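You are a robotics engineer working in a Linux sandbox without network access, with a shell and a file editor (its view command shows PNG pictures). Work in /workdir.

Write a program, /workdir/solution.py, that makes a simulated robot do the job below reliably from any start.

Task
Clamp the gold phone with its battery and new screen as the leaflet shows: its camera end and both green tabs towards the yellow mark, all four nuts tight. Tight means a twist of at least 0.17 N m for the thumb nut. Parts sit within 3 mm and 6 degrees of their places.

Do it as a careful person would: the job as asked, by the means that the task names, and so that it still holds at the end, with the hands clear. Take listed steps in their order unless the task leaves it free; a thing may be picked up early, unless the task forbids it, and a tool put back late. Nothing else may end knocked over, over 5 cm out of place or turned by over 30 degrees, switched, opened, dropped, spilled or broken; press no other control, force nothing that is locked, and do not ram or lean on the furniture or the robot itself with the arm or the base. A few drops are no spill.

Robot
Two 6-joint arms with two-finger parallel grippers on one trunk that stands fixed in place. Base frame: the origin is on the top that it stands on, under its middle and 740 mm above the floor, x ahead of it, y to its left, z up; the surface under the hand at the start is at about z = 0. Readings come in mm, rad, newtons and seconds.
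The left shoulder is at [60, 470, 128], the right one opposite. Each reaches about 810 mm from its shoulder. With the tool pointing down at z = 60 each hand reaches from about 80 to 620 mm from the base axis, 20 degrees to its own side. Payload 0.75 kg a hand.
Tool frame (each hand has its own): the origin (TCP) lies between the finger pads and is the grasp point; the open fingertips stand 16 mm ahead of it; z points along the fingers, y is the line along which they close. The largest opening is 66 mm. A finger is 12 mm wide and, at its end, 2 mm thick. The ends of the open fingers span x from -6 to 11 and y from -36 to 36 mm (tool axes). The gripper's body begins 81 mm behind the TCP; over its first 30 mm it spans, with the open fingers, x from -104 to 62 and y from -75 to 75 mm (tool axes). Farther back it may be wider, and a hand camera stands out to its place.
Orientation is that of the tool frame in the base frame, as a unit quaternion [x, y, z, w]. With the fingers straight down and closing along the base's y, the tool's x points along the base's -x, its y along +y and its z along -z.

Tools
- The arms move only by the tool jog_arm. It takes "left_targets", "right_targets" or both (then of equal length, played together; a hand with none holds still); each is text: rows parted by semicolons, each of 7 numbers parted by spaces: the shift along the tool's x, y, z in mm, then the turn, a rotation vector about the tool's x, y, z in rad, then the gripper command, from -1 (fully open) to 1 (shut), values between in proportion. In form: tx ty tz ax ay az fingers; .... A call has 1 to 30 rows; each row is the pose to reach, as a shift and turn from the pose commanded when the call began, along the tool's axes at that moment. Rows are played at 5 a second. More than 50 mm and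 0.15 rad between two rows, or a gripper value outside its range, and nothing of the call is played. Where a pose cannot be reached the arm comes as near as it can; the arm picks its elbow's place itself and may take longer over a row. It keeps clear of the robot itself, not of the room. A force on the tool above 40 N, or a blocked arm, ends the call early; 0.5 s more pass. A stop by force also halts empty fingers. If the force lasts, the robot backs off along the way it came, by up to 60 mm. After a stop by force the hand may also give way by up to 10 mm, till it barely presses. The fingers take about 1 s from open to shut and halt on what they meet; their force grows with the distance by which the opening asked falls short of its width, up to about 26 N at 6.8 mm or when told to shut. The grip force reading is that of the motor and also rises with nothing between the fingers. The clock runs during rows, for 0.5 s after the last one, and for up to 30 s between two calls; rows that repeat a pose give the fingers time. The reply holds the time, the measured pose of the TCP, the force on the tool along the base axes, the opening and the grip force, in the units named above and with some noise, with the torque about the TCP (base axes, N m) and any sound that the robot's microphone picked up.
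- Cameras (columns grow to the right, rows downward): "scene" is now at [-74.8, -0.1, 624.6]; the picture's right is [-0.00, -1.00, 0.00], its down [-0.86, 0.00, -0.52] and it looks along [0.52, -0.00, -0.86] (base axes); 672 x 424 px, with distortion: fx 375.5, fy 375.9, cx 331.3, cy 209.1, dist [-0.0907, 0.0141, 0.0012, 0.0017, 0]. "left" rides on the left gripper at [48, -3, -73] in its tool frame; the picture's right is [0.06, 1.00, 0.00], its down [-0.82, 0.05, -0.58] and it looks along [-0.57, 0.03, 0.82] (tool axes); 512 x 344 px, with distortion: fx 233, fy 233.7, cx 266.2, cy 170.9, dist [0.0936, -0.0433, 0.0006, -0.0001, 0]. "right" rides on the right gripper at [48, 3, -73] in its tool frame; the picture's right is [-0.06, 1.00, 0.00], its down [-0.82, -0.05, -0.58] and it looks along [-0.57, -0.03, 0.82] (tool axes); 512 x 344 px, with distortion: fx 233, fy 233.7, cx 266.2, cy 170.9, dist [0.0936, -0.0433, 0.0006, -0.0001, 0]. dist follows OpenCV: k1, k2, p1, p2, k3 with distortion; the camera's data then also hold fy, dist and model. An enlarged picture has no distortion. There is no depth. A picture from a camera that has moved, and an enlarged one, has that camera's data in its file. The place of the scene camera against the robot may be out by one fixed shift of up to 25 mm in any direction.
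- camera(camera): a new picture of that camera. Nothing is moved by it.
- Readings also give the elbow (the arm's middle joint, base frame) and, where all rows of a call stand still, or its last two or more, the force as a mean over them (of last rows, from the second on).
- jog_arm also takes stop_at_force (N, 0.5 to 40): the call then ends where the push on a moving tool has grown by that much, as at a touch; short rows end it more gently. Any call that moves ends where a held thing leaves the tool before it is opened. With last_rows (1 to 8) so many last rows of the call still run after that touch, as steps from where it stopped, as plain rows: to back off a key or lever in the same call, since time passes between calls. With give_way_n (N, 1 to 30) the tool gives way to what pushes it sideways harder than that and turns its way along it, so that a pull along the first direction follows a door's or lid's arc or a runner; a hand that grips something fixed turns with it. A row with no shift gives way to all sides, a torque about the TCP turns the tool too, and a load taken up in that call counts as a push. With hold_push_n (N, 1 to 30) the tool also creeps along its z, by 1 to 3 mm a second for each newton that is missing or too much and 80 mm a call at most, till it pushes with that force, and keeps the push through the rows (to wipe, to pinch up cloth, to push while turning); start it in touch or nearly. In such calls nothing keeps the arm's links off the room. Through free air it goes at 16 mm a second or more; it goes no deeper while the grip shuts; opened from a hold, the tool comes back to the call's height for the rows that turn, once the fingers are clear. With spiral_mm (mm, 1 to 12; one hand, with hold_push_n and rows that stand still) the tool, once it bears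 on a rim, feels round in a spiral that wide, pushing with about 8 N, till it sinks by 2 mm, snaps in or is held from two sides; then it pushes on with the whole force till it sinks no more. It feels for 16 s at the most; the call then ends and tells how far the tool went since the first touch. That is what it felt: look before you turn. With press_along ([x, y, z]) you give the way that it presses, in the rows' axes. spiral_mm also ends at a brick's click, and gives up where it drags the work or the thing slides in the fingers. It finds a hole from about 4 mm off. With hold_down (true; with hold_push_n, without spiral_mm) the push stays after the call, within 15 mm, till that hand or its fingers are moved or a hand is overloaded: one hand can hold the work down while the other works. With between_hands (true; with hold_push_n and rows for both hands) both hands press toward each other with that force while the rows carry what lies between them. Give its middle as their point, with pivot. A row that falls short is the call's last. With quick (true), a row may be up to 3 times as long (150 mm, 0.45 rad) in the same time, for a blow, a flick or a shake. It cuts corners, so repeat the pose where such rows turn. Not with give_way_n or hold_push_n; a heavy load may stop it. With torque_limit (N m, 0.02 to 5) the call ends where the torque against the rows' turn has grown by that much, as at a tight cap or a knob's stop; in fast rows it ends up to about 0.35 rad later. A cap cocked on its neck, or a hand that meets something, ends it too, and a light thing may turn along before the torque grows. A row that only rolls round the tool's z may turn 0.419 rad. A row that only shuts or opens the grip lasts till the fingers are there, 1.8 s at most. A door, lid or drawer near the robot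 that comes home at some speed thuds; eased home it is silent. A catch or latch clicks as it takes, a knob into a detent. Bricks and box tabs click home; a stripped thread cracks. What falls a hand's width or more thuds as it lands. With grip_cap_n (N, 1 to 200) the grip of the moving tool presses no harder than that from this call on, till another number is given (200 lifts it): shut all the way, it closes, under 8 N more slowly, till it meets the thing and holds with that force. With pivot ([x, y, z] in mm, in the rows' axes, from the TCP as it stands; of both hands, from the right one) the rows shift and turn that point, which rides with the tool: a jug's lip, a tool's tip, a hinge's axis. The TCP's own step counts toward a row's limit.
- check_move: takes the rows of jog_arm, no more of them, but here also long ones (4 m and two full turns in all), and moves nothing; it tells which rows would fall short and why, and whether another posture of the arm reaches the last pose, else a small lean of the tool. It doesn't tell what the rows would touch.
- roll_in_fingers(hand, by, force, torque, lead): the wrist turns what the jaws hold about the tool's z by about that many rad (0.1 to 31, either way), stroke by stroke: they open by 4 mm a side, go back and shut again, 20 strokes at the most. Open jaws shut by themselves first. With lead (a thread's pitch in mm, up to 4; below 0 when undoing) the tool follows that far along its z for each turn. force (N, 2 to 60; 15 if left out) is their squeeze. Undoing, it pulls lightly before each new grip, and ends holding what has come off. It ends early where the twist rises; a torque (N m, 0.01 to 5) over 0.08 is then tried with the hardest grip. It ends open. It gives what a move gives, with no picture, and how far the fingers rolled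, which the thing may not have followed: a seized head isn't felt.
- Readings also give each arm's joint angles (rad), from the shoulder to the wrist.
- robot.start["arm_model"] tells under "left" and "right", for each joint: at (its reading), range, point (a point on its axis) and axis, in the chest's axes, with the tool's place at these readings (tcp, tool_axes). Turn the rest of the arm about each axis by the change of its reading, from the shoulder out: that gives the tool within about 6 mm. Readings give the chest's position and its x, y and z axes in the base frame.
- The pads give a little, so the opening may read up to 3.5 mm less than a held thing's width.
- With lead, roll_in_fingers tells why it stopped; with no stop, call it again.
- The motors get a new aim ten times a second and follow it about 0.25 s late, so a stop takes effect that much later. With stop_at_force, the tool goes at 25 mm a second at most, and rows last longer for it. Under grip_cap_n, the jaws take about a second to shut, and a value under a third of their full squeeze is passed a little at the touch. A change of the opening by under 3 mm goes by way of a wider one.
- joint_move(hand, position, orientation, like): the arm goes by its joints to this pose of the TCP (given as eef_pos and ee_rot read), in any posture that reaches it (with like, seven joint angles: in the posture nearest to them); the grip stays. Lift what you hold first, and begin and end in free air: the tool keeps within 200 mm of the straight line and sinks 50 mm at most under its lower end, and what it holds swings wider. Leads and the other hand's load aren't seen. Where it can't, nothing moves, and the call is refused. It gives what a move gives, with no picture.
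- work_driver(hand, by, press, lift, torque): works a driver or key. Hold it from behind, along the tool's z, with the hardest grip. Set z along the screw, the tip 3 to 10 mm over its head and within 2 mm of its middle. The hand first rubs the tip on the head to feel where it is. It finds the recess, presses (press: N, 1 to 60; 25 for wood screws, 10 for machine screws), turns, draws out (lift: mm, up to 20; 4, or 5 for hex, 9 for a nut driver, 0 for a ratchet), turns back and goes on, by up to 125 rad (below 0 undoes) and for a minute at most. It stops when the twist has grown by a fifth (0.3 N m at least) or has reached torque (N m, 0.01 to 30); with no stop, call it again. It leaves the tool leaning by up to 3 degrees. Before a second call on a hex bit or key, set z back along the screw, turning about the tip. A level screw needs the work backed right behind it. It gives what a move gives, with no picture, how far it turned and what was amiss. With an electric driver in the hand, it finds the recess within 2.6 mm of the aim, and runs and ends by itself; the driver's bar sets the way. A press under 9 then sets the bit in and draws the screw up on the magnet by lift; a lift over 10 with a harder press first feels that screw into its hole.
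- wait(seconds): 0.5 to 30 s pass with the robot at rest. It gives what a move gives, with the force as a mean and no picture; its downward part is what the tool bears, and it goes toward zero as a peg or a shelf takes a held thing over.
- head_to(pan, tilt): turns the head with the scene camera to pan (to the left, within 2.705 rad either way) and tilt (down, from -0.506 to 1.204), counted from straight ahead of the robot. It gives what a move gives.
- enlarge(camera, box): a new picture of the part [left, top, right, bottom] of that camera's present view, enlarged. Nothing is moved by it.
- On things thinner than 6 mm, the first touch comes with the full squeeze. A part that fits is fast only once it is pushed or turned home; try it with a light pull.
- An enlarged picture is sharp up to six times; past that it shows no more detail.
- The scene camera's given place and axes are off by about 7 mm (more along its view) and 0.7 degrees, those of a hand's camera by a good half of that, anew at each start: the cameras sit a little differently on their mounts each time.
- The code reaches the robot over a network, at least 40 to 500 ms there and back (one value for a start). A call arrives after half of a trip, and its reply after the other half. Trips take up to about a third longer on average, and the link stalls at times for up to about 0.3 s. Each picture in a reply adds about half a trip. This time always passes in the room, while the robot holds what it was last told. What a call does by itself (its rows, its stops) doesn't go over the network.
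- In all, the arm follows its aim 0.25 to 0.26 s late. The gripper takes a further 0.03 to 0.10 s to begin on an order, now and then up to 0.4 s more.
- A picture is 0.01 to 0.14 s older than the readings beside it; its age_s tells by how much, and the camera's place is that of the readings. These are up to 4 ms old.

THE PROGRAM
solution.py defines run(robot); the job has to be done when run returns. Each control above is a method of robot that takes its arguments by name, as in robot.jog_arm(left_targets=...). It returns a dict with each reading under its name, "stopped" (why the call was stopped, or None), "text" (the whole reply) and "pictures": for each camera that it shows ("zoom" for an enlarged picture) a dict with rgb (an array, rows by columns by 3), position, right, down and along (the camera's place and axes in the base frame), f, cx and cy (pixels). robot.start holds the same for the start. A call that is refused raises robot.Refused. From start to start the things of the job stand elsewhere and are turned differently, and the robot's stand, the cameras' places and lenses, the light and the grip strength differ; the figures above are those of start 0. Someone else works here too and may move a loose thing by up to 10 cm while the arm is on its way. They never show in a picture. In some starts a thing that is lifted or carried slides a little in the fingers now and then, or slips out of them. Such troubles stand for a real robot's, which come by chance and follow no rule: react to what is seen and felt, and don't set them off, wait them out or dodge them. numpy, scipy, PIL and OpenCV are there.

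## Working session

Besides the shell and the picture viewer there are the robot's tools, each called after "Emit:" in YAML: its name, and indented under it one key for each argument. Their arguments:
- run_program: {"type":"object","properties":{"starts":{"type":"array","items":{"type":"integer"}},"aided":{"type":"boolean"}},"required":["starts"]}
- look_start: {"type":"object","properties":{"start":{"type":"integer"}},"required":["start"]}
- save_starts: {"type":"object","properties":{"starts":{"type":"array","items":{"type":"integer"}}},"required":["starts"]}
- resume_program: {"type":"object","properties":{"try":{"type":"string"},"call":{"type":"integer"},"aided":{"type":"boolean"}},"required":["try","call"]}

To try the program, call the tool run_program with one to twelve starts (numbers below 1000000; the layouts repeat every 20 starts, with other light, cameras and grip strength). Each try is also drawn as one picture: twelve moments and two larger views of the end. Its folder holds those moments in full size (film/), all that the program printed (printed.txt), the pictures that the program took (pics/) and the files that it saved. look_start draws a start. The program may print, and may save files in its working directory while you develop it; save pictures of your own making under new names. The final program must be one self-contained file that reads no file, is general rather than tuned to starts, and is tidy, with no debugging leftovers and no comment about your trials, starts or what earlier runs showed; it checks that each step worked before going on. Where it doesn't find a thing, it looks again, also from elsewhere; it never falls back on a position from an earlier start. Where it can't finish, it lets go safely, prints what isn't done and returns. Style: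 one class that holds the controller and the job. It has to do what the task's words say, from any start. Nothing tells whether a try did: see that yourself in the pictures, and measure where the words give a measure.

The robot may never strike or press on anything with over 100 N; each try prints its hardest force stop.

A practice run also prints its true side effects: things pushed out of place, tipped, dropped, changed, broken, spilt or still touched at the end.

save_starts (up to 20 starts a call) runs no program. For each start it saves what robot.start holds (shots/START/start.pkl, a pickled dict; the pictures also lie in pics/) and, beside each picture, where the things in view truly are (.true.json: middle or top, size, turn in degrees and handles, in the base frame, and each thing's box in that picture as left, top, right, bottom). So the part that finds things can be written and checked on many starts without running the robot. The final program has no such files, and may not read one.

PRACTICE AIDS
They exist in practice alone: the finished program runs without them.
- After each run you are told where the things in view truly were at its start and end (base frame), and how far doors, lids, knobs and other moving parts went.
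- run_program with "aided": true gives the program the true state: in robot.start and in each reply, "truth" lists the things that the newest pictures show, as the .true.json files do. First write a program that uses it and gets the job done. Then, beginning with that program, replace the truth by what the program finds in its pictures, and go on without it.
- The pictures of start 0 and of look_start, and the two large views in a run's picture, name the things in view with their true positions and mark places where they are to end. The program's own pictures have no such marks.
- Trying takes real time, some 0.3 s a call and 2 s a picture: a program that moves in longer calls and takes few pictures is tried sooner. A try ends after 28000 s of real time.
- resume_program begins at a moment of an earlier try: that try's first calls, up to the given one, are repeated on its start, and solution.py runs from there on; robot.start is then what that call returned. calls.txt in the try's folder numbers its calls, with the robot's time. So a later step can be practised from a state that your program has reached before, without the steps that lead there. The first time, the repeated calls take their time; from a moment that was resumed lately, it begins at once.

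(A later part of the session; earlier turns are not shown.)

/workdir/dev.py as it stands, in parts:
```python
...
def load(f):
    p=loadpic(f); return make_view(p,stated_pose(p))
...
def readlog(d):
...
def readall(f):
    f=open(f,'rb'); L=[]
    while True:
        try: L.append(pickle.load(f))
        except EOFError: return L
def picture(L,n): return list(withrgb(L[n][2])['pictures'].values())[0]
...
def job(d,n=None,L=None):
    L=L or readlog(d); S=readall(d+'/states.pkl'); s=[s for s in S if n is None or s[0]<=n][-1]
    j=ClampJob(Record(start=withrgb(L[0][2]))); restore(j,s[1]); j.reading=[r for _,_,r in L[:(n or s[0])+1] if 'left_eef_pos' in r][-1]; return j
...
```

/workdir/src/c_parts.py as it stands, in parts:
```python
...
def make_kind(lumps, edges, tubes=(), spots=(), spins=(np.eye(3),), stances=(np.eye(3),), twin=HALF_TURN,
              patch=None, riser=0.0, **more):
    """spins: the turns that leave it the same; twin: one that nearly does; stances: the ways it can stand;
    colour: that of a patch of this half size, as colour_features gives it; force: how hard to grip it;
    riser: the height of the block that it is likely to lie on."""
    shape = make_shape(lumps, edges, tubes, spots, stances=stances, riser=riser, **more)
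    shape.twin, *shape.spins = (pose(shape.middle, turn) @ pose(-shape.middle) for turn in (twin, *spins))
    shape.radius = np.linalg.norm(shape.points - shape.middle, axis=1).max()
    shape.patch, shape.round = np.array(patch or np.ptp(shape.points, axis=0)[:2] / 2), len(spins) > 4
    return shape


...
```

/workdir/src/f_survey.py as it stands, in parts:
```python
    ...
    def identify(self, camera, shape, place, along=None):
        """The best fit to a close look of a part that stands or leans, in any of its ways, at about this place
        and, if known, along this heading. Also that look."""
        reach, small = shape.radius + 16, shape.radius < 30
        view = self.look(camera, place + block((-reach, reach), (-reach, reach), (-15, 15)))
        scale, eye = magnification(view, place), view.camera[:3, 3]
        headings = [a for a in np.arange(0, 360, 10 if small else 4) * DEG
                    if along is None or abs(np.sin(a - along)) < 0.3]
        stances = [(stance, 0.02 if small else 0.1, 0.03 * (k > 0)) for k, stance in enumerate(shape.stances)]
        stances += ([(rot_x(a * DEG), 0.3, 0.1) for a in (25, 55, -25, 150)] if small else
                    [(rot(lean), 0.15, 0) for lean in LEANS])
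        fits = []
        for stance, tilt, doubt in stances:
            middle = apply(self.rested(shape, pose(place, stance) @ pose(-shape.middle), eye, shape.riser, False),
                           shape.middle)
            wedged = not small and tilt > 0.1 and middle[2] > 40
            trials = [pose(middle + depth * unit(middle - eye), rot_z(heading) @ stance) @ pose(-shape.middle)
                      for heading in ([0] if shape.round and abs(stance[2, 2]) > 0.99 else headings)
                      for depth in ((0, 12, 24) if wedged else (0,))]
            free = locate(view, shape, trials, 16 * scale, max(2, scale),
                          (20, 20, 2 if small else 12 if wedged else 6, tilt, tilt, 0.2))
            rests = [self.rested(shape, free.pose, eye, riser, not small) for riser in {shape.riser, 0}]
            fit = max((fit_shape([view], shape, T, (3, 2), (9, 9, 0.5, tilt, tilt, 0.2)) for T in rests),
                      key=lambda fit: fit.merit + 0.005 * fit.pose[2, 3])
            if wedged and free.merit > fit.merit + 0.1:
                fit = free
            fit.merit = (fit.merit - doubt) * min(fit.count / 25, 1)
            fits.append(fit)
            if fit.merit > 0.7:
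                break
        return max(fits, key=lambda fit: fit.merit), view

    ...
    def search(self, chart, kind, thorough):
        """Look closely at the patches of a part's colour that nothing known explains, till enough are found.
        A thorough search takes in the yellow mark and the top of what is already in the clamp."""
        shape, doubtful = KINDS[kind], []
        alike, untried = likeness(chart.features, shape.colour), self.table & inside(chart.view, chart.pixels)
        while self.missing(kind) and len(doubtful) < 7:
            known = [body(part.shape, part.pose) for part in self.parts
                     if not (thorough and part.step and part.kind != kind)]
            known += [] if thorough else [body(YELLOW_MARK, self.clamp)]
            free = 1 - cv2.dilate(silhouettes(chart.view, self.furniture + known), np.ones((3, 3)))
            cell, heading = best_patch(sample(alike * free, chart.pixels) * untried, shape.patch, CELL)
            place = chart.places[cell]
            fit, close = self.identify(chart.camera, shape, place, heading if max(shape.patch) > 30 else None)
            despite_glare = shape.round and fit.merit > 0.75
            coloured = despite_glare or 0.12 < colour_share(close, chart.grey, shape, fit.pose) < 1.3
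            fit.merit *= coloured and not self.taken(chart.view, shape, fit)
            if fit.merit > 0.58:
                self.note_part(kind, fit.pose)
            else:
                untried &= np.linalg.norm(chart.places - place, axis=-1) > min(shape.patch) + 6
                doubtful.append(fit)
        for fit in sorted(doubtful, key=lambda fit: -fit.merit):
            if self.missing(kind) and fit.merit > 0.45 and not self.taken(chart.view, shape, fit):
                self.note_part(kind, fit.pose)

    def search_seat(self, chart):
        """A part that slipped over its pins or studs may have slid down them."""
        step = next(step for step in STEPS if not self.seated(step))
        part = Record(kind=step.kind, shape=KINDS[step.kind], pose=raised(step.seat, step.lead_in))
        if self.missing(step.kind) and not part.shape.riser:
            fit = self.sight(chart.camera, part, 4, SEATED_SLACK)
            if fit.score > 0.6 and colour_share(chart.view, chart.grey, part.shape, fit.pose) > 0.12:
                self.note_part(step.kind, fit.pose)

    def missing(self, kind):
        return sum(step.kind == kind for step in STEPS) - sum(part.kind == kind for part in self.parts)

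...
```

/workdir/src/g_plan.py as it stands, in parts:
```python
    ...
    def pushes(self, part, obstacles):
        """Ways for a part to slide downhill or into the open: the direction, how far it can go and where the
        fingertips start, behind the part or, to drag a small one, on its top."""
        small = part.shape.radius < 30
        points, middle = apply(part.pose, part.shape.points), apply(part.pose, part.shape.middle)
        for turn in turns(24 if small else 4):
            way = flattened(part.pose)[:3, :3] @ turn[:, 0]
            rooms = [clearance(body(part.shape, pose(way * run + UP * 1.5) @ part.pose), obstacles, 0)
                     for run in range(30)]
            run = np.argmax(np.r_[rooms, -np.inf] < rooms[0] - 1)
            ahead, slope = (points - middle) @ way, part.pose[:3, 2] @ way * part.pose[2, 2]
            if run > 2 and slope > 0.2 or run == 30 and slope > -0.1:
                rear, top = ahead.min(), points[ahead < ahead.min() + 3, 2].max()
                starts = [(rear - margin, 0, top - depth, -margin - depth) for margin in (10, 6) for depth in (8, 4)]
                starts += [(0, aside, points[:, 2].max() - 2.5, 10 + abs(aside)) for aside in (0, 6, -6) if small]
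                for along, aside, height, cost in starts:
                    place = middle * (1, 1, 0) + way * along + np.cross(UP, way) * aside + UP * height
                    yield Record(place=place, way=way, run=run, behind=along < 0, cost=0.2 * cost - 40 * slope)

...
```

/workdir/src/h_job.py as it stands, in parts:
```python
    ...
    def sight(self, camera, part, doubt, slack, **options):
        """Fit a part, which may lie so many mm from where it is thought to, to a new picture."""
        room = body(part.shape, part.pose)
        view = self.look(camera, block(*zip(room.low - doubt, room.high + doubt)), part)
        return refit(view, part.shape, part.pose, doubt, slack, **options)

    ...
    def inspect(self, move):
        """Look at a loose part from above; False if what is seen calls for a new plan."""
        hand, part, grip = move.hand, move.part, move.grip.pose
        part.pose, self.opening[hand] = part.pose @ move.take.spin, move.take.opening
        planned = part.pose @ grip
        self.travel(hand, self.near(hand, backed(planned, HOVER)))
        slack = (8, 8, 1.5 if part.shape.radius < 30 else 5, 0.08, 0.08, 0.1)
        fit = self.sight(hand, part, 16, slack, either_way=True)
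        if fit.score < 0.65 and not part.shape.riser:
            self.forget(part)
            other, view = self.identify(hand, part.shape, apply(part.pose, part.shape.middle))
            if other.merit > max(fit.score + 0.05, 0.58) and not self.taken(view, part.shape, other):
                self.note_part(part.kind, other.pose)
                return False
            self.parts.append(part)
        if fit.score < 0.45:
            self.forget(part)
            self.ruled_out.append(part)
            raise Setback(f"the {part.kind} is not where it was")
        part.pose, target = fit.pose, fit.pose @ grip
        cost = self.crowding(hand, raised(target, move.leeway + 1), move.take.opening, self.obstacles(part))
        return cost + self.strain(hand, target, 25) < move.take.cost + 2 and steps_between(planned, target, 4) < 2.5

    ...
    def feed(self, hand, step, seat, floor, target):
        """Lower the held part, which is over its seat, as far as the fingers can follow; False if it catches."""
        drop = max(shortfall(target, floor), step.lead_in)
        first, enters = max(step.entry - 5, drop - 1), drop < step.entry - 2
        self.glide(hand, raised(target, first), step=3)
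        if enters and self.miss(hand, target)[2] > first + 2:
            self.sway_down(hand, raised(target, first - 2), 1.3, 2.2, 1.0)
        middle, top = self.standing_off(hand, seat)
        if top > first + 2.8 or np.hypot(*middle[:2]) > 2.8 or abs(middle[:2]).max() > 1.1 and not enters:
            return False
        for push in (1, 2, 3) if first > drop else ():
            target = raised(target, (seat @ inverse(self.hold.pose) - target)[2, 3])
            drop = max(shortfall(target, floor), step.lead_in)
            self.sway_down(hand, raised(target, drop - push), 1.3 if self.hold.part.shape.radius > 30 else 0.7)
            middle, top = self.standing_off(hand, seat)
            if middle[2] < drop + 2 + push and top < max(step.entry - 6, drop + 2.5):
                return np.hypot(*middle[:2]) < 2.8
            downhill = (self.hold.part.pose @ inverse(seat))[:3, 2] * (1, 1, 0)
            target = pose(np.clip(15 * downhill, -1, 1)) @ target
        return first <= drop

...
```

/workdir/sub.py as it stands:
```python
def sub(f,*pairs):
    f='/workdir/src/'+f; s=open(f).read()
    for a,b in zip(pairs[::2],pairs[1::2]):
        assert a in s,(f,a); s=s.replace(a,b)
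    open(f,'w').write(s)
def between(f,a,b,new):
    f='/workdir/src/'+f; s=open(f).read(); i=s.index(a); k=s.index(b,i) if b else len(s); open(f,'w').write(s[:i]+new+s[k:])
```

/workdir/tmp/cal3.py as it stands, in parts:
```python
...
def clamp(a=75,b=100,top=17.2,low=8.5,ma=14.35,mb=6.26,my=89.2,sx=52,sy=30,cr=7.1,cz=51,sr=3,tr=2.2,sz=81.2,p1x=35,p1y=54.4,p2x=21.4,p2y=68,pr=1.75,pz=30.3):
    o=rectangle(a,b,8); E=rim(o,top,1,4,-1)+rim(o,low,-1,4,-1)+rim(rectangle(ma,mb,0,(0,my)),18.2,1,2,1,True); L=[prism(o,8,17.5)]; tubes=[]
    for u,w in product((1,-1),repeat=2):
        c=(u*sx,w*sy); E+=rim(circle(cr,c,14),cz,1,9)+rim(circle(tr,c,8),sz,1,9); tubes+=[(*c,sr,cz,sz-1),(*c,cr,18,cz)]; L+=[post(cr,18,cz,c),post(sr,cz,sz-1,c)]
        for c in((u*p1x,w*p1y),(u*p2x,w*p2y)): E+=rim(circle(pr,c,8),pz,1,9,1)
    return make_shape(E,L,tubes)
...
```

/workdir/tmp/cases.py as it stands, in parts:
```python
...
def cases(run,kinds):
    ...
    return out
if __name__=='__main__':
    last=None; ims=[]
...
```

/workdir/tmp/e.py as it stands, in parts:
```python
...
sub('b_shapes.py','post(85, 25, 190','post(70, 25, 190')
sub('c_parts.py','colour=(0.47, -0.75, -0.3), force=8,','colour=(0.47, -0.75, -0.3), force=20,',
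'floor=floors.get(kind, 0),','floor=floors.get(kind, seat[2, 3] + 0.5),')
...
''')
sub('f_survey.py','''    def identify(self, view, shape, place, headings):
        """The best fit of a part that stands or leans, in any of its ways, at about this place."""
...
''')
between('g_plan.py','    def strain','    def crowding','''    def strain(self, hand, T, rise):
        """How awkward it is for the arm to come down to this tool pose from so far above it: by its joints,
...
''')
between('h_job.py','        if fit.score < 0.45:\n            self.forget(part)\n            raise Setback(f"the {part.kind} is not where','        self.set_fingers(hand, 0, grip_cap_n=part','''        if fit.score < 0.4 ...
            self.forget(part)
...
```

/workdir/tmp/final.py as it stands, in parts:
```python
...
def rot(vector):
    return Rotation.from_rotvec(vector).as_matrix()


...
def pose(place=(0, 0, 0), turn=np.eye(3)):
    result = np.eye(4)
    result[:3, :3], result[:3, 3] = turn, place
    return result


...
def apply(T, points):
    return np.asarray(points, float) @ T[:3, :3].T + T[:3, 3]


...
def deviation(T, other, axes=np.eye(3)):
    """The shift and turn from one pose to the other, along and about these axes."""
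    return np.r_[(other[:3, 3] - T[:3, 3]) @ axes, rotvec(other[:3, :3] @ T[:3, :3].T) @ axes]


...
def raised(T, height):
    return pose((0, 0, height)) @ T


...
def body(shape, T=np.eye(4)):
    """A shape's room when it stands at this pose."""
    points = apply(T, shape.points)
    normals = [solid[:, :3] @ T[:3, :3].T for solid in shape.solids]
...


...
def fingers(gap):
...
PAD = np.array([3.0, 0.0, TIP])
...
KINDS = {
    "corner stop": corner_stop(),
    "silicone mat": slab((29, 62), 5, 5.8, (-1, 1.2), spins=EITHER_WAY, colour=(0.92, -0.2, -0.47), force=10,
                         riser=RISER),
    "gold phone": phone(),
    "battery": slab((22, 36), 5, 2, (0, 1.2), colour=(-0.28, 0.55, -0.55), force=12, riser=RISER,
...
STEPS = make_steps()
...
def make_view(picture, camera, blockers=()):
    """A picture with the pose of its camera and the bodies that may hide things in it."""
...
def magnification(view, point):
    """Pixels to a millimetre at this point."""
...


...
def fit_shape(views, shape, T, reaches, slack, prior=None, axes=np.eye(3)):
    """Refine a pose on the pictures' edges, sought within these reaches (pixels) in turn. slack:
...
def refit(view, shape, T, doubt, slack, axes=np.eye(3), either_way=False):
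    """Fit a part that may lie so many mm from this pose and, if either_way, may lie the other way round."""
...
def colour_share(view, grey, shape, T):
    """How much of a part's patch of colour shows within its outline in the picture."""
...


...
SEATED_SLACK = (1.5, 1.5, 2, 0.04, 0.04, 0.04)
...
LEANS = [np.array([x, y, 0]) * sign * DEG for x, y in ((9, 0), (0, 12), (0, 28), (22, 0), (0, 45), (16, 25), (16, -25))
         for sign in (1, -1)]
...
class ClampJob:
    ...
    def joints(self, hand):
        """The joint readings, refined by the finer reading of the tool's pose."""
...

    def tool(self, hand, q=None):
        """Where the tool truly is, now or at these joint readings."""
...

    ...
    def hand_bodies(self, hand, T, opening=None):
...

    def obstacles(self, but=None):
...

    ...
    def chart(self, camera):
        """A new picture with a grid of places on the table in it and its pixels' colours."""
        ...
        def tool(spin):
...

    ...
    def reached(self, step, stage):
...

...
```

View /workdir/tmp/a.png

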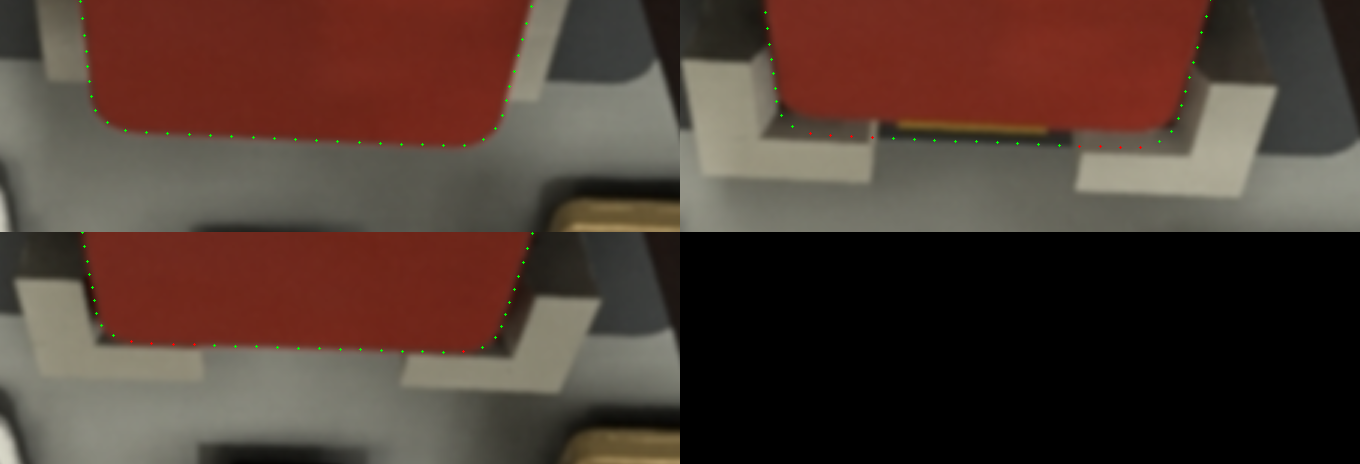

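```bash
cd /workdir && for r in 25 26 27; do for d in runs/0${r}_start*; do ./sum.sh $r ${d##*start}; done; done > tmp/all.txt; python3 - <<'E'
import re,collections
C=collections.defaultdict(collections.Counter)
for l in open('/workdir/tmp/all.txt'):
    for m in re.finditer(r'\|\d+ (\d+)[lr][^:|]*:([^|]*)',l):
        k=int(m[1]); p=re.sub(r' s0\.\d+','',m[2]); p=re.match(r'[vXw~]*',p)[0]
        if p: C['stop' if k<4 else k if k<10 else 'bar' if k<12 else 'ring' if k<16 else 'nut'][p]+=1
for k,c in C.items(): print(k,dict(c.most_common()))
E
cat > tmp/t4.py <<'E'
from dev import *
import dev
H=pickle.load(open('tmp/held.pkl','rb'))
rows=[]
for o in H:
    if o.kind in('cross bar',): continue
    v=make_view(dict(o.file,rgb=np.array(Image.open(o.file['file']).convert('RGB'))),o.cam,[body(fingers(round(o.gap)),o.tool)])
    sh=KINDS[o.kind]; scale=magnification(v,apply(o.T0,sh.middle)); reaches=(max(3*scale//2,4),4,3,2,2)
    f=fit_shape([v],sh,o.T0,reaches,(2,0.7,2,0.02,0.15,0.02),axes=o.tool[:3,:3])
    dd=deviation(f.pose,o.T)
    if np.linalg.norm(dd[:3])>0.8:
        e=lambda T:(apply(T,sh.middle)-o.true-o.bias).round(1)
        print(o.d[5:8]+o.d[-2:],o.n,o.kind,'plain',round(f.score,2),e(f.pose),'chosen',round(o.score,2),e(o.T))
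E
python3 -m tmp.t4
```

```text
stop {'~v': 109, 'w~v': 24, 'wX~v': 5, 'wXw~v': 2, '~~~X~~~X~~~X~~~XwX~~~Xw~~~X~~~X~~~X~~~X': 1, '~~v': 1, 'wXwXw~v': 1}
4 {'~v': 19, 'w~v': 7, 'wXw~~~X~v': 1, 'Xw~v': 1, 'X~v': 1, 'XwX~~~XwXwXwXwX': 1}
5 {'~v': 22, 'w~v': 7}
6 {'v': 18, 'XXXXv': 3, 'Xv': 3, 'XXv': 2, 'XXXXXXXv': 1}
7 {'~v': 16, 'X~v': 3, 'w~v': 3, 'Xw~v': 1, 'wX~v': 1}
8 {'~v': 22, 'w~v': 1}
9 {'v': 11, 'wv': 8, 'wXwXwv': 1, 'wXwXwXwXwXwv': 1, 'wXv': 1}
bar {'~v': 35, 'w~v': 7, 'X~v': 1, 'wXw~v': 1}
ring {'~v': 62, 'w~v': 22, '~~v': 2, '~XwX~XwXwX~v': 1, '~~~Xw~v': 1}
nut {'v': 52, 'wv': 31, 'wXv': 2, 'Xwv': 1, 'Xv': 1}
025t0 200 gold phone plain 0.63 [ 0.  -1.4 -2.8] chosen 0.8 [-0.  -0.2 -0.1]
025t0 281 pressure plate plain 0.52 [-1.3  0.5 -0.5] chosen 0.76 [ 0.2  0.3 -0.5]
02511 207 gold phone plain 0.59 [-0.5 -1.3 -2.3] chosen 0.85 [-0.3 -0.4  0. ]
02514 254 new screen plain 0.5 [-0.3 -0.   2.7] chosen 0.79 [-0.5  0.3  1.7]
02514 261 new screen plain 0.72 [-0.5 -1.2 -0. ] chosen 0.82 [-0.6 -0.1  0.2]
02514 279 foam pad plain 0.68 [ 0.4 -1.7  0.5] chosen 0.8 [ 0.4 -0.2  0.3]
02514 293 pressure plate plain 0.36 [-0.4 -0.5  2. ] chosen 0.59 [-2.4  1.4  3.1]
02514 301 pressure plate plain 0.56 [-1.1  2.   2.9] chosen 0.63 [0.6 0.1 0.9]
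02514 316 pressure plate plain 0.72 [-0.4 -0.3 -0.3] chosen 0.71 [ 0.4 -1.3 -1.6]
02521 242 battery plain 0.72 [-0.1 -0.6 -0.4] chosen 0.82 [ 0.   0.3 -0.8]
02521 275 battery plain 0.77 [ 0.1 -0.2 -0. ] chosen 0.81 [0.1 1.5 0.6]
02521 282 battery plain 0.65 [0.1 0.5 0.1] chosen 0.88 [ 0.3 -0.1 -0.5]
02521 336 foam pad plain 0.69 [ 0.  -2.2 -0.1] chosen 0.93 [ 0.  -0.4 -0.1]
02521 347 pressure plate plain 0.56 [-0.7 -0.1  1.8] chosen 0.65 [-2.   0.2  5.4]
02521 355 pressure plate plain 0.36 [-1.8  0.2  5. ] chosen 0.58 [-6.8  0.2  4.7]
02521 363 pressure plate plain 0.34 [-6.6  0.5  3.9] chosen 0.61 [-7.7 -0.7  7.8]
02521 372 pressure plate plain 0.17 [-4.1 -2.5  7.8] chosen 0.41 [-0.5  1.3  7.3]
02521 381 pressure plate plain 0.3 [-4.   2.6  6.3] chosen 0.55 [-1.6  1.   3.1]
02521 387 pressure plate plain 0.58 [1.  0.1 2.7] chosen 0.74 [ 1.4 -0.  -0.3]
02523 347 silicone mat plain 0.8 [-0.5 -2.2  0.1] chosen 0.94 [-0.4 -0.3 -0.1]
02523 451 pressure plate plain 0.77 [ 0.1  0.6 -0.6] chosen 0.71 [ 0.4  0.6 -1.5]
02529 302 foam pad plain 0.76 [-0.4 -1.9 -0. ] chosen 0.91 [-0.4 -1.1 -0.2]
02538 219 gold phone plain 0.54 [ 0.  -0.4  1.7] chosen 0.76 [0.4 0.  0.4]
025t4 212 gold phone plain 0.62 [-0.2 -0.2  1.8] chosen 0.88 [ 0.3 -0.1  0.3]
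02644 201 silicone mat plain 0.71 [-0.2 -1.7  1. ] chosen 0.89 [-0.2  0.3  0.9]
02644 222 gold phone plain 0.66 [-0.1 -0.6  0. ] chosen 0.71 [-0.2  1.9  0.7]
02645 192 silicone mat plain 0.26 [-0.4 -7.1 22.6] chosen 0.77 [ -6.7 -14.9  18.9]
02645 338 foam pad plain 0.69 [ 0.1 -2.4  0.3] chosen 0.82 [ 0.1 -0.3  0.1]
02646 201 silicone mat plain 0.81 [ 0.4 -1.9 -0.2] chosen 0.95 [ 0.3 -0.4 -0.2]
02646 203 silicone mat plain 0.63 [ 0.  -1.7 -0.2] chosen 0.9 [-0.  -0.5 -0.2]
02652 214 silicone mat plain 0.69 [ 0.1 -1.9 -0.1] chosen 0.93 [ 0.  -0.7 -0.1]
02655 178 silicone mat plain 0.77 [-0.  -1.7  0.5] chosen 0.93 [-0.1 -0.3  0.4]
02657 202 silicone mat plain 0.75 [ 0.2 -3.3 -0.3] chosen 0.91 [ 0.2 -0.7 -0.3]
02762 195 silicone mat plain 0.74 [-0.2 -1.7  0.6] chosen 0.96 [-0.2  0.1  0.7]
02766 324 battery plain 0.83 [-0.8  0.  -0.3] chosen 0.88 [-0.8 -1.3  0.2]
02768 191 silicone mat plain 0.6 [ 0.4 -1.3  0.2] chosen 0.92 [ 0.2 -0.3 -0.3]
02771 225 silicone mat plain 0.76 [-0.1  0.5  0.8] chosen 0.89 [-0.1  3.1  0.8]
02771 233 silicone mat plain 0.32 [-0.7  2.6 -0.6] chosen 0.87 [-0.6 -0.3  0.5]
02771 243 silicone mat plain 0.23 [ 0.2 -1.4 -1.7] chosen 0.78 [ 0.8  2.3 -0.4]
02771 245 silicone mat plain 0.78 [ 0.5  2.1 -1. ] chosen 0.85 [ 0.5  0.6 -0.7]
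02771 277 silicone mat plain 0.62 [ 0.7  1.6 -0.6] chosen 0.81 [ 0.6 -1.5 -0.2]
```

```bash
cd /workdir && ./sum.sh 27 71 247 290 | cut -c1-130; python3 - <<'E'
from dev import *
d='runs/027_start71'; L=readlog(d)
j=job(d,210,L)
for n in list(range(246,258))+list(range(268,277)):
    nm,a,r=L[n]
    if 'left_eef_pos' in r:
        j.reading=r; T=j.tool('left'); x=[x for x in r.get('truth') or [] if x['name']=='silicone mat'][0]
        print(n,len(a.get('left_targets','').split(';')),apply(T,PAD).round(1),np.degrees(T[:2,2]).round(1),np.round(r['left_wrist_force']),(apply(j.origin,x['centre'])+(2.3,2.4,.3)).round(),x['tilt'],j.joints('left').round(2))
E
```

```text
247 sight silicone mat score 0.86 n 65 [0.2 0. -0.1 0. -0.4 -0.]
247 off [1.35 2.49 12.74] 24.07 F [0.3, -1.5, 2.4]
247 sink False
249 clamp [0.1 -0.1 0. 0.1 -0.1 0.2]
253 settle True 4 miss [-0.12 -0.13 0.63] trim [-0.07 -0.28 -1.77]
256 wiggle [-0.5 -4.49 4.8]
257 sight silicone mat score 0.76 n 67 [-0.4 -0.1 0.1 0.1 2.2 0.1]
257 off [0.85 -3.92 25.74] 29.81 F [-4.7, 7.7, -1.7]
257 sink False
259 clamp [0.4 -0. -0.1 0. -0.2 0.1]
263 settle True 4 miss [-0.38 -0.65 -0.6] trim [-0.22 0.03 -1.4]
266 wiggle [0.03 0.04 8.19]
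267 sight silicone mat score 0.74 n 66 [0.4 0. 0. 0.2 0.4 -0.]
267 off [-0.05 1.07 29.03] 30.19 F [-9.1, 14.4, 2.5]
267 sink False
269 clamp [0.4 0.2 -0.1 0. -0.1 0.1]
273 settle False 4 miss [-0.73 0.56 1.36] trim [-0.2 -0.27 -2.03]
276 wiggle [1.88 -4.1 3.23]
277 sight silicone mat score 0.81 n 69 [2.4 0. -1. 0.4 3.6 -0.]
277 off [0.47 -6.43 24.29] 30.25 F [6.7, -9.7, 3.3]
277 sink False
279 clamp [0.4 -0. -0.2 0. -0.1 0.]
283 settle False 4 miss [-0.08 1.1 -0.1] trim [3.35 -6. -3.85]
286 wiggle [0.91 -3.55 -3.69]
287 sight silicone mat score 0.88 n 88 [-0.1 0.3 0. 1.3 9.3 -0.6]
287 off [0.47 -4.16 17.3] 30.64 F [-5.3, 7.8, -3.9]
287 sink False
289 clamp [-2.7 2.2 -0.3 0. -0.2 -1.3]
289 SETBACK in settle a pose is out of reach
290 fingers 0 gap 57.1 force 7.9
290 STOPPED 291 stopped in row 5 (left hand): the force on the tool passed its limit at 40 N (the readings are from after the stop
71 
246 16 [ 1.1 -1.3 31. ] [0.1 8.9] [ 0. -2.  2.] [ 1.  2. 35.] 11 [ 0.97  0.78  0.97 -0.09  1.51  2.47]
248 10 [ 2.  -2.7 67.4] [0.3 8.7] [ 4. -7.  1.] [ 2.  1. 72.] 11 [ 0.97  0.77  0.89 -0.1   1.61  2.46]
250 13 [ 1.3 -3.2 49.6] [ 0.3 19.3] [ 2. -3. -1.] [ 1. -1. 54.] 4 [ 1.01  0.99  0.55 -0.2   1.89  2.46]
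251 13 [ 1.2 -0.8 50.8] [-0.1 19. ] [-5.  9. -2.] [ 1.  2. 56.] 3 [ 1.    0.97  0.58 -0.19  1.87  2.46]
252 13 [ 1.6 -4.3 49.2] [-0.1 18.3] [ 5. -7.  2.] [ 2. -2. 54.] 4 [ 1.    0.98  0.57 -0.18  1.86  2.47]
253 12 [ 0.7 -3.1 48.9] [-0.3 18.5] [-6.  9. -2.] [ 1. -1. 54.] 4 [ 1.    0.98  0.58 -0.18  1.87  2.47]
254 12 [-0.3 -4.  45.4] [-0.  18.5] [-8. 12. -2.] [ 0. -2. 50.] 4 [ 1.    0.97  0.6  -0.18  1.85  2.47]
255 30 [ 0.2 -7.4 43.6] [ 0.2 17.7] [  8. -14.   3.] [ 0. -5. 48.] 5 [ 1.01  0.97  0.6  -0.18  1.83  2.47]
256 2 [ 0.3 -7.5 43.5] [ 0.3 17.6] [-5.  8. -2.] [ 0. -5. 48.] 5 [ 1.01  0.97  0.61 -0.18  1.83  2.47]
268 9 [-0.  -3.1 51.6] [-0.1 20.4] [ 4. -7.  1.] [ 0. -1. 56.] 4 [ 1.01  1.03  0.48 -0.21  1.94  2.46]
270 10 [-1.1 -3.  47.9] [-0.4 20.9] [ 5. -8.  2.] [-1. -1. 53.] 3 [ 1.01  1.04  0.46 -0.21  1.95  2.46]
271 13 [-0.7 -2.7 46.7] [-0.5 20.8] [  7. -11.   4.] [-1. -1. 52.] 3 [ 1.01  1.04  0.47 -0.21  1.95  2.46]
272 13 [-3.3 -2.1 50.7] [-0.8 21.3] [-6.  9. -2.] [-3.  0. 56.] 3 [ 1.01  1.04  0.45 -0.21  1.97  2.46]
273 12 [-2.3 -2.1 49.5] [-0.5 21. ] [-6. 10. -2.] [-2.  0. 54.] 3 [ 1.01  1.03  0.48 -0.21  1.95  2.46]
274 13 [-0.3 -2.1 46.5] [-0.3 20.6] [-7. 12.  2.] [ 0.  0. 51.] 3 [ 1.01  1.02  0.5  -0.21  1.93  2.46]
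275 30 [ 0.3 -6.9 41.9] [ 0.4 19.9] [  7. -12.  -1.] [ 0. -5. 47.] 7 [ 1.01  1.03  0.5  -0.21  1.91  2.47]
276 3 [ 0.3 -6.8 41.9] [ 0.4 20. ] [  7. -10.   3.] [ 0. -5. 47.] 7 [ 1.01  1.03  0.5  -0.21  1.91  2.47]
```

```bash
cd /workdir && cat > tmp/t5.py <<'E'
from dev import *
import collections
TN={'gold phone':'gold phone body','battery':'blue battery'}
R=collections.defaultdict(list)
for d in sorted(glob.glob('runs/02[4567]_start*')):
    L=readlog(d)
    if 'truth' not in L[0][2] or not readall(d+'/states.pkl'): continue
    for n,(nm,a,r) in enumerate(L):
        if nm=='camera' and a.get('camera')=='scene' and n>70 and 'file' in r['pictures']['scene']:
            j=job(d,n,L)
            if abs([x for _,_,x in L[:n] if 'head pan, tilt' in x][-1]['head pan, tilt'][0])>0.1: continue
            tr={x['name']:x for x in r.get('truth') or []}
            pos={}
            for k in range(4,10):
                x=tr.get(TN.get(STEPS[k].kind,STEPS[k].kind))
                if x: pos[k]=(apply(j.origin,x['centre'])-apply(STEPS[k].seat,KINDS[STEPS[k].kind].middle),x.get('tilt'))
            done=[k for k in range(4,10) if j.reached(STEPS[k],0)]
            k=max(done,default=3)+1
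            if k>9 or k not in pos or not j.reached(STEPS[3],0): continue
            j.hold=None; j.parts=[p for p in j.parts if p.step]; j.clamp=np.eye(4)
            v=make_view(picture(L,n),j.scene.camera,j.obstacles()); j.look=lambda *a,**k:v
            c=j.chart('scene'); sh=colour_share(v,c.grey,KINDS[STEPS[k].kind],STEPS[k].seat)
            e,t=pos[k]; lab='in' if np.hypot(*e[:2])<6 and abs(e[2])<2.5 else 'on' if np.hypot(*e[:2])<70 else 'no'
            R[k,lab].append(round(float(sh),2))
for k in sorted(R): print(STEPS[k[0]].kind,k[1],sorted(set(R[k])))
E
python3 -m tmp.t5; for s in 60 61 62 64 65 66 67 68 69 70; do ./sum.sh 27 $s | sed 's/.*|[0-9]* 3[lr][^|]*:w*~v//' | cut -c1-700; done
```

```text
silicone mat in [0.71, 0.73]
silicone mat no [0.0]
silicone mat on [0.39, 0.44, 0.49, 0.53, 0.55, 0.56, 0.65, 0.66]
gold phone in [0.24]
gold phone no [0.1]
battery in [0.21]
battery no [0.0]
battery on [0.12, 0.17, 0.2, 0.21, 0.22]
new screen in [0.54, 0.56]
new screen no [0.01]
new screen on [0.58, 0.59]
foam pad in [0.82]
pressure plate no [0.16]
 |224 4l:X~v |255 5l:~v |275 6l:v |295 7l:~v |319 8l: ##328 8 [-0. -0. 82.] <329 advance dropped> S20 N341+ <341 advance no foam pad lies where it can be gripped> S20 s0.40 N347- <347 advance no foam pad lies where it can be gripped> S20 N359+ <359 advance no foam pad lies where it can be gripped> S20 N370+ <370 advance no foam pad lies where it can be gripped> S20 N381+ <381 advance no foam pad lies where it can be gripped> S20 N393+ <393 advance no foam pad lies where it can be gripped> GAVE UP the foam pad could not be put on END 393 973s
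 |193 4l: ##202 4 [-3. 32. 103.] <203 advance dropped> S20 |208 4l c10 t16 stage: |222 4l: <231 seat stopped in row 30 (left hand): the held thing le> S20 N242+ <242 advance no silicone mat lies where it can be gripped> S20 N252+ <252 advance no silicone mat lies where it can be gripped> S20 N258- <258 advance no silicone mat lies where it can be gripped> S20 N264- <264 advance no silicone mat lies where it can be gripped> GAVE UP the silicone mat could not be put on END 264 582s
 |177 4l:~v |200 5l:~v |221 6l: ##230 6 [-3. 17. 88.] <231 advance dropped> S20 N236- <236 advance no battery lies where it can be gripped> S20 s0.18 N240- <240 advance no battery lies where it can be gripped> S20 N244- <244 advance no battery lies where it can be gripped> S20 N246- <246 advance no battery lies where it can be gripped> S20 s0.44 N250- <250 advance no battery lies where it can be gripped> S20 s0.21 N256- <256 advance no battery lies where it can be gripped> GAVE UP the battery could not be put on END 256 602s
64  s0.13 S20 |61 0r:~v |83 1r:w~v |106 2r c3 stage: |119 2l: ##132 2 [22. 61. 97.] <133 advance dropped> s0.13 s0.06 S20 |155 2l c27 t89 L14 stage: s0.41 <158 advance the corner stop is not where it was> s0.17 s0.14 S20 |179 2l c2: s0.25 <183 advance the corner stop is not where it was> s0.16 s0.13 s0.21 s0.14 s0.25 S20 |236 2r c4 L15 stage: |250 2l:~v s0.09 N276- <276 advance no corner stop lies where it can be gripped> s0.18 s0.11 s0.12 s0.20 s0.48 s0.16 s0.20 s0.19 S19 <367 advance no corner stop lies where it can be gripped> s0.19 s0.14 s0.17 S20 s0.32 N398- <398 advance no corner stop lies where it can be gripped> s0.19 s0.11 s0.19 s0.21 s0.48 S20 s0.06 N456- <456 advance no corner sto
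 |200 4l: <216 settle stopped in row 8 (left hand): the held thing l> S20 |226 5l:~v |247 6l: ##256 6 [-11. 44. 98.] <257 advance dropped> S20 |271 6r c7 t9 L17: |275 6l c6 t8: N279- <279 advance no battery lies where it can be gripped> S20 N299+ <299 advance no battery lies where it can be gripped> S20 |312 6l c6:v |332 7l: <339 pick stopped in row 4 (left hand): the held thing lef> S20 |348 7l c3 stage: |350 7l c2 t16 L16: ##359 7 [0. 0. 81.] <360 advance dropped> S20 |369 7l c4 t25 L29: |371 7l c5 t23 L27: <384 seat the new screen has slipped> S20 s0.45 N397- <397 advance no new screen lies where it can be gripped> S20 |405 7l c5 t24 L28: GAVE UP the new screen could not be put on END 407
 |219 4l: ##230 4 [-2. 7. 82.] <231 advance dropped> S20 |236 4l c1 t13 L13:w~v |258 5l:w~v |279 6l: ##288 6 [-1. -5. 72.] <289 advance dropped> S20 |303 6l c1:v |327 7l: ##338 7 [-0. 1. 82.] <339 advance dropped> S20 |344 7l c16 t26 L26 stage: |346 7l c16 t26 L26 stage: s0.47 <357 pick the fingers do not meet the new screen as they s> S20 |362 7l c5 t25 L26: |364 7r c12 t24 L24 stage: <377 pick the fingers do not meet the new screen as they s> S20 |382 7l c4 t24 L27: |384 7l c6 t24 L28: <396 seat the new screen has slipped> GAVE UP the new screen could not be put on END 396 1028s
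 |179 4l:~v |200 5l: ##211 5 [-5. 6. 86.] <212 advance dropped> S20 s0.44 N219- <219 advance no gold phone lies where it can be gripped> S20 N232+ <232 advance no gold phone lies where it can be gripped> S20 N243+ <243 advance no gold phone lies where it can be gripped> S20 s0.35 N249- <249 advance no gold phone lies where it can be gripped> S20 s0.37 N255- <255 advance no gold phone lies where it can be gripped> S20 N266+ <266 advance no gold phone lies where it can be gripped> GAVE UP the gold phone could not be put on END 266 748s
 |171 4l:~v |194 5l:w~v |217 6l c1 L15: ##230 6 [-2. -11. 66.] <231 advance dropped> S20 |245 7l: ##253 7 [-1. -1. 81.] <254 advance dropped> S20 N274+ <274 advance no new screen lies where it can be gripped> S20 |284 7r c6 t20 L28: s0.45 <293 pick the fingers do not meet the new screen as they s> S20 N309+ <309 advance no new screen lies where it can be gripped> S20 |315 7r c5 t25 L26: |317 7r c11 t24 L24 stage: |319 7r c3 t23 L23: s0.50 GAVE UP the new screen could not be put on END 321 937s
 |195 4l: ##207 4 [-2. 0. 81.] <208 advance dropped> S20 N215- <215 advance no silicone mat lies where it can be gripped> S20 N221- <221 advance no silicone mat lies where it can be gripped> S20 N228- <228 advance no silicone mat lies where it can be gripped> S20 N235- <235 advance no silicone mat lies where it can be gripped> S20 |239 5l:~v |260 6l: ##270 6 [-3. -5. 70.] <271 advance dropped> S20 |285 6l:Xv |312 7l: ##323 7 [-2. 30. 102.] <324 advance dropped> S20 s0.23 N337- <337 advance no new screen lies where it can be gripped> S20 s0.34 N349- <349 advance no new screen lies where it can be gripped> S20 s0.36 N361- <361 advance no new screen lies where it can be gripped> S20 s0.35 N373-
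 |192 4l:w~v |212 5l: ##220 5 [-1. 1. 82.] <221 advance dropped> S20 s0.29 N234- <234 advance no gold phone lies where it can be gripped> S20 N251+ <251 advance no gold phone lies where it can be gripped> S20 s0.31 N263- <263 advance no gold phone lies where it can be gripped> S20 s0.52 N269- <269 advance no gold phone lies where it can be gripped> S20 s0.44 N281- <281 advance no gold phone lies where it can be gripped> S20 s0.29 N293- <293 advance no gold phone lies where it can be gripped> GAVE UP the gold phone could not be put on END 293 936s
```

```bash
cd /workdir && cp src/f_survey.py tmp/f_survey_027.py && python3 - <<'E'
from sub import *
sub('f_survey.py','''                    [(rot(lean), 0.15, 0) for lean in LEANS])''','''                    [(rot(lean), 0.15, 0.25 * np.linalg.norm(lean)) for lean in LEANS])''',
'''            wedged = not small and tilt > 0.1 and middle[2] > 40
''','''            wedged = not small and middle[2] > 36
''','''            if fit.merit > 0.7:
                break''','''            if fit.merit > (0.78 if wedged else 0.7):
                break''')
E
cat > tmp/t6.py <<'E'
from tmp.cases import *
import sys
from multiprocessing import Pool
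C=cases(27,list(KINDS)[1:6]); seen={}; S=[]
for c in C:
    key=(c.d,c.kind,c.cam,tuple(np.round(np.array(c.true['centre'])/4)))
    j=job(c.d,c.n,c.L); c.mid=apply(j.origin,c.true['centre'])
    if np.hypot(*c.mid[:2])>90 or np.hypot(*(c.at-c.true['centre'])[:2])>45: continue
    seen[key]=seen.get(key,0)+1
    if seen[key]<=(1 if c.cam=='scene' else 2): S.append(c)
def one(i):
    c=S[i]; j=job(c.d,c.n,c.L); j.hold=None; j.clamp=np.eye(4); j.parts=[p for p in j.parts if p.kind!=c.kind]
    T=j.scene.camera if c.cam=='scene' else j.tool(c.cam)@j.mount[c.cam]
    v=make_view(picture(c.L,c.n),T,j.obstacles()+([] if c.cam=='scene' else j.hand_bodies(c.cam,j.tool(c.cam))[:1])); j.look=lambda *a,**k:v
    eye=T[:3,3]; place=eye+(c.mid-eye)*(eye[2]-15)/(eye[2]-c.mid[2])+(3,-3,0); sh=KINDS[c.kind]
    t=time.time(); f,_=j.identify(c.cam,sh,place,None if c.kind=='battery' else 0.0)
    k=[s.kind for s in STEPS].index(c.kind); v.blockers=v.blockers
    g=refit(v,sh,STEPS[k].seat,4,SEATED_SLACK)
    return f"{c.d[-2:]} {c.n} {c.cam[0]} {c.kind[-6:]} true{c.mid.round().astype(int)}t{c.true['tilt']} old m{c.merit} new m{f.merit:.2f} {(apply(f.pose,sh.middle)-c.mid).round().astype(int)} t{np.degrees(np.arccos(f.pose[2,2])):.0f} {time.time()-t:.0f}s seat m{g.merit:.2f} {deg(deviation(STEPS[k].seat,g.pose)).round().astype(int)}".replace('  ',' ')
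if __name__=='__main__':
    for r in Pool(2).map(one,range(len(S))): print(r)
E
OMP_NUM_THREADS=1 python3 -m tmp.t6
```

```text
60 334 s am pad true[ 0 2 39]t0 old m0.66 new m0.91 [-1 -2 2] t0 1s seat m0.92 [0 0 1 0 0 0]
61 208 s ne mat true[-6 36 40]t17 old m0.94 new m0.94 [ 6 -4 0] t16 1s seat m0.14 [-1 -1 3 -2 0 0]
61 236 s ne mat true[-5 6 37]t26 old m0.9 new m0.90 [ 2 -6 4] t25 1s seat m0.73 [ 3 3 -3 4 2 0]
62 236 s attery true[ 5 16 34]t0 old m0.65 new m1.03 [ 1 -1 1] t1 1s seat m0.53 [-3 -2 3 0 -1 0]
65 226 s ne mat true[-3 -1 22]t0 old m0.95 new m0.88 [4 1 0] t1 1s seat m0.91 [ 0 1 0 0 -1 0]
65 271 l attery true[-11 36 41]t17 old m0.7 new m0.70 [ 2 -2 -22] t40 28s seat m0.75 [-1 1 0 -2 1 -1]
65 292 l attery true[-11 36 41]t17 old m0.71 new m0.63 [4 4 2] t15 28s seat m0.79 [ 0 -2 -3 -2 -1 -1]
65 312 l attery true[-9 22 34]t0 old m0.97 new m0.97 [4 3 2] t2 1s seat m0.92 [ 0 0 -4 -3 0 0]
65 366 s screen true[-3 -2 33]t0 old m0.42 new m1.13 [3 2 2] t1 1s seat m1.11 [0 0 1 0 0 0]
66 236 s ne mat true[ 2 12 36]t13 old m0.96 new m0.96 [-2 -6 1] t13 1s seat m0.32 [-1 0 -1 1 0 -1]
66 303 l attery true[ 0 2 32]t4 old m0.94 new m0.89 [-2 -8 4] t1 1s seat m1.05 [ 1 4 -3 1 0 0]
66 361 s screen true[ 2 8 33]t0 old m0.41 new m1.09 [-3 -7 3] t0 1s seat m1.08 [0 1 1 0 0 0]
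66 381 s screen true[ 2 6 33]t0 old m0.5 new m1.13 [-2 -6 2] t0 1s seat m1.08 [ 0 -1 1 0 0 0]
67 217 s phone true[ 6 0 29]t0 old m0.6 new m0.98 [-7 1 1] t0 1s seat m0.99 [-1 0 1 0 0 0]
68 245 l attery true[-6 -9 30]t0 old m1.01 new m0.97 [ 4 -1 5] t1 1s seat m1.12 [-1 2 4 0 -1 0]
68 260 s screen true[-7 4 34]t0 old m0.47 new m1.14 [ 4 -4 3] t0 1s seat m1.10 [-1 0 1 0 0 0]
69 213 s ne mat true[ 1 4 22]t0 old m0.87 new m0.93 [ 0 -3 0] t1 1s seat m0.95 [1 1 0 0 0 0]
69 285 l attery true[-2 -3 34]t0 old m0.99 new m0.98 [ 0 -3 2] t2 1s seat m1.08 [-1 4 1 -2 0 0]
69 330 s screen true[-1 31 43]t9 old m0.49 new m1.08 [ 1 -3 1] t9 1s seat m0.59 [ 0 -1 -3 -2 0 0]
70 226 s phone true[ 4 -1 28]t0 old m0.48 new m0.99 [-6 0 2] t0 1s seat m0.97 [-1 -1 0 0 0 0]
71 192 s ne mat true[-2 6 37]t14 old m0.94 new m0.91 [0 1 4] t14 1s seat m0.57 [ 1 -2 -4 -1 1 -1]
```

```bash
cd /workdir && python3 - <<'E'
from sub import *
sub('f_survey.py','''        A thorough search takes in the yellow mark and the top of what is already in the clamp."""''',
'''        A thorough search takes in the yellow mark and, as any for a large part does, what is in the clamp."""''',
'''                     if not (thorough and part.step and part.kind != kind)]''','''                     if not ((thorough or not shape.small) and part.step and part.kind != kind)]''',
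'''        """A part that slipped over its pins or studs may have slid down them."""''','''        """A part that slipped out of the fingers over its seat may have dropped into it."""''',
'''pose=raised(step.seat, step.lead_in))
        if self.missing(step.kind) and not part.shape.riser:
            fit = self.sight(chart.camera, part, 4, SEATED_SLACK)
            if fit.score > 0.6 and colour_share(chart.view, chart.grey, part.shape, fit.pose) > 0.12:
''','''pose=raised(self.clamp @ step.seat, step.lead_in))
        if self.missing(step.kind):
            fit = self.sight(chart.camera, part, 4, SEATED_SLACK)
            coloured = colour_share(chart.view, chart.grey, part.shape, fit.pose) > 0.12
            if coloured and fit.merit > (0.85 if part.shape.riser else 0.6):
''','''        reach, small = shape.radius + 16, shape.radius < 30
''','''        reach, small = shape.radius + 16, shape.small
''')
sub('c_parts.py','''    shape.patch, shape.round = np.array(patch or np.ptp(shape.points, axis=0)[:2] / 2), len(spins) > 4
''','''    shape.patch = np.array(patch or np.ptp(shape.points, axis=0)[:2] / 2)
    shape.small, shape.round = shape.radius < 30, len(spins) > 4
''')
sub('g_plan.py','''        small = part.shape.radius < 30
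''','''        small = part.shape.small
''')
sub('h_job.py','1.5 if part.shape.radius < 30 else 5','1.5 if part.shape.small else 5','1.3 if self.hold.part.shape.radius > 30 else 0.7','0.7 if self.hold.part.shape.small else 1.3')
E
./sum.sh 27 61 229 264 | cut -c1-140; python3 -m tmp.track 27 61 "silicone mat" 229 264 | head -20; python3 -m tmp.pp 27 61 236 238 248 256
```

```text
229 sight silicone mat score 0.95 n 78 [0.3 -0. 0.5 0.3 0.5 -0.1]
229 STOPPED 230 stopped in row 30 (left hand): the held thing left the tool
231 SETBACK in seat stopped in row 30 (left hand): the held thing left the tool
232 fingers 0 gap 0.0 force 13.2
236 ident scene silicone mat [374. 46. 41.] up 0.91 merit 0.9
236 SURVEY 20
238 sight silicone mat score 0.92 n 71 [1.6 -0.1 -1.1 0.6 0.4 0.4]
240 settle True 1 miss [-0.4 -0.07 -0.57] trim [0. 0. 0.]
242 NUDGE silicone mat True [-3. 0.29 37.37] [0.43 -0.06 0.9]
242 SETBACK in advance no silicone mat lies where it can be gripped
246 ident scene silicone mat [374. 46. 41.] up 0.91 merit 0.88
246 SURVEY 20
248 sight silicone mat score 0.95 n 74 [2.7 1.3 -1.9 0.2 0.6 0.4]
250 settle True 1 miss [-0.54 0.44 -0.75] trim [0. 0. 0.]
252 NUDGE silicone mat True [-2. 1.37 36.84] [0.42 -0.05 0.9]
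252 SETBACK in advance no silicone mat lies where it can be gripped
256 ident scene silicone mat [374. 45. 41.] up 0.91 merit 0.89
256 SURVEY 20
258 sight silicone mat score 0.89 n 79 [3.1 1.2 -3.7 -0.2 -0.2 -0.1]
258 NUDGE silicone mat False [-1.35 0.7 35.02] [0.41 -0.05 0.91]
258 SETBACK in advance no silicone mat lies where it can be gripped
262 ident scene silicone mat [374. 45. 41.] up 0.91 merit 0.89
262 SURVEY 20
264 sight silicone mat score 0.91 n 90 [3.6 -0.4 -5. 0.1 -0.6 0.1]
264 NUDGE silicone mat False [-0.98 -0.9 33.85] [0.4 -0.06 0.91]
264 SETBACK in advance no silicone mat lies where it can be gripped
264 GAVE UP the silicone mat could not be put on
264 END
61 
229 [126,123,28]t0 | sight  0.95 n 78 [0.3 -0. 0.5 0.3 0.5 -0.1]
230 [372,52,37]t26 | 
231 | SETBACK in seat stopped in row 30 (left hand): the held thing left the tool; the
232 | fingers 0 gap 0.0 force 13.2
236 | ident scene  [374. 46. 41.] up 0.91 merit 0.9; SURVEY 20
238 | sight  0.92 n 71 [1.6 -0.1 -1.1 0.6 0.4 0.4]
242 | SETBACK in advance no  lies where it can be gripped
246 | ident scene  [374. 46. 41.] up 0.91 merit 0.88; SURVEY 20
248 | sight  0.95 n 74 [2.7 1.3 -1.9 0.2 0.6 0.4]
252 | SETBACK in advance no  lies where it can be gripped
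256 | ident scene  [374. 45. 41.] up 0.91 merit 0.89; SURVEY 20
258 | sight  0.89 n 79 [3.1 1.2 -3.7 -0.2 -0.2 -0.1]; SETBACK in advance no  lies where it can be gripped
262 | ident scene  [374. 45. 41.] up 0.91 merit 0.89; SURVEY 20
264 | sight  0.91 n 90 [3.6 -0.4 -5. 0.1 -0.6 0.1]; SETBACK in advance no  lies where it can be gripped
```

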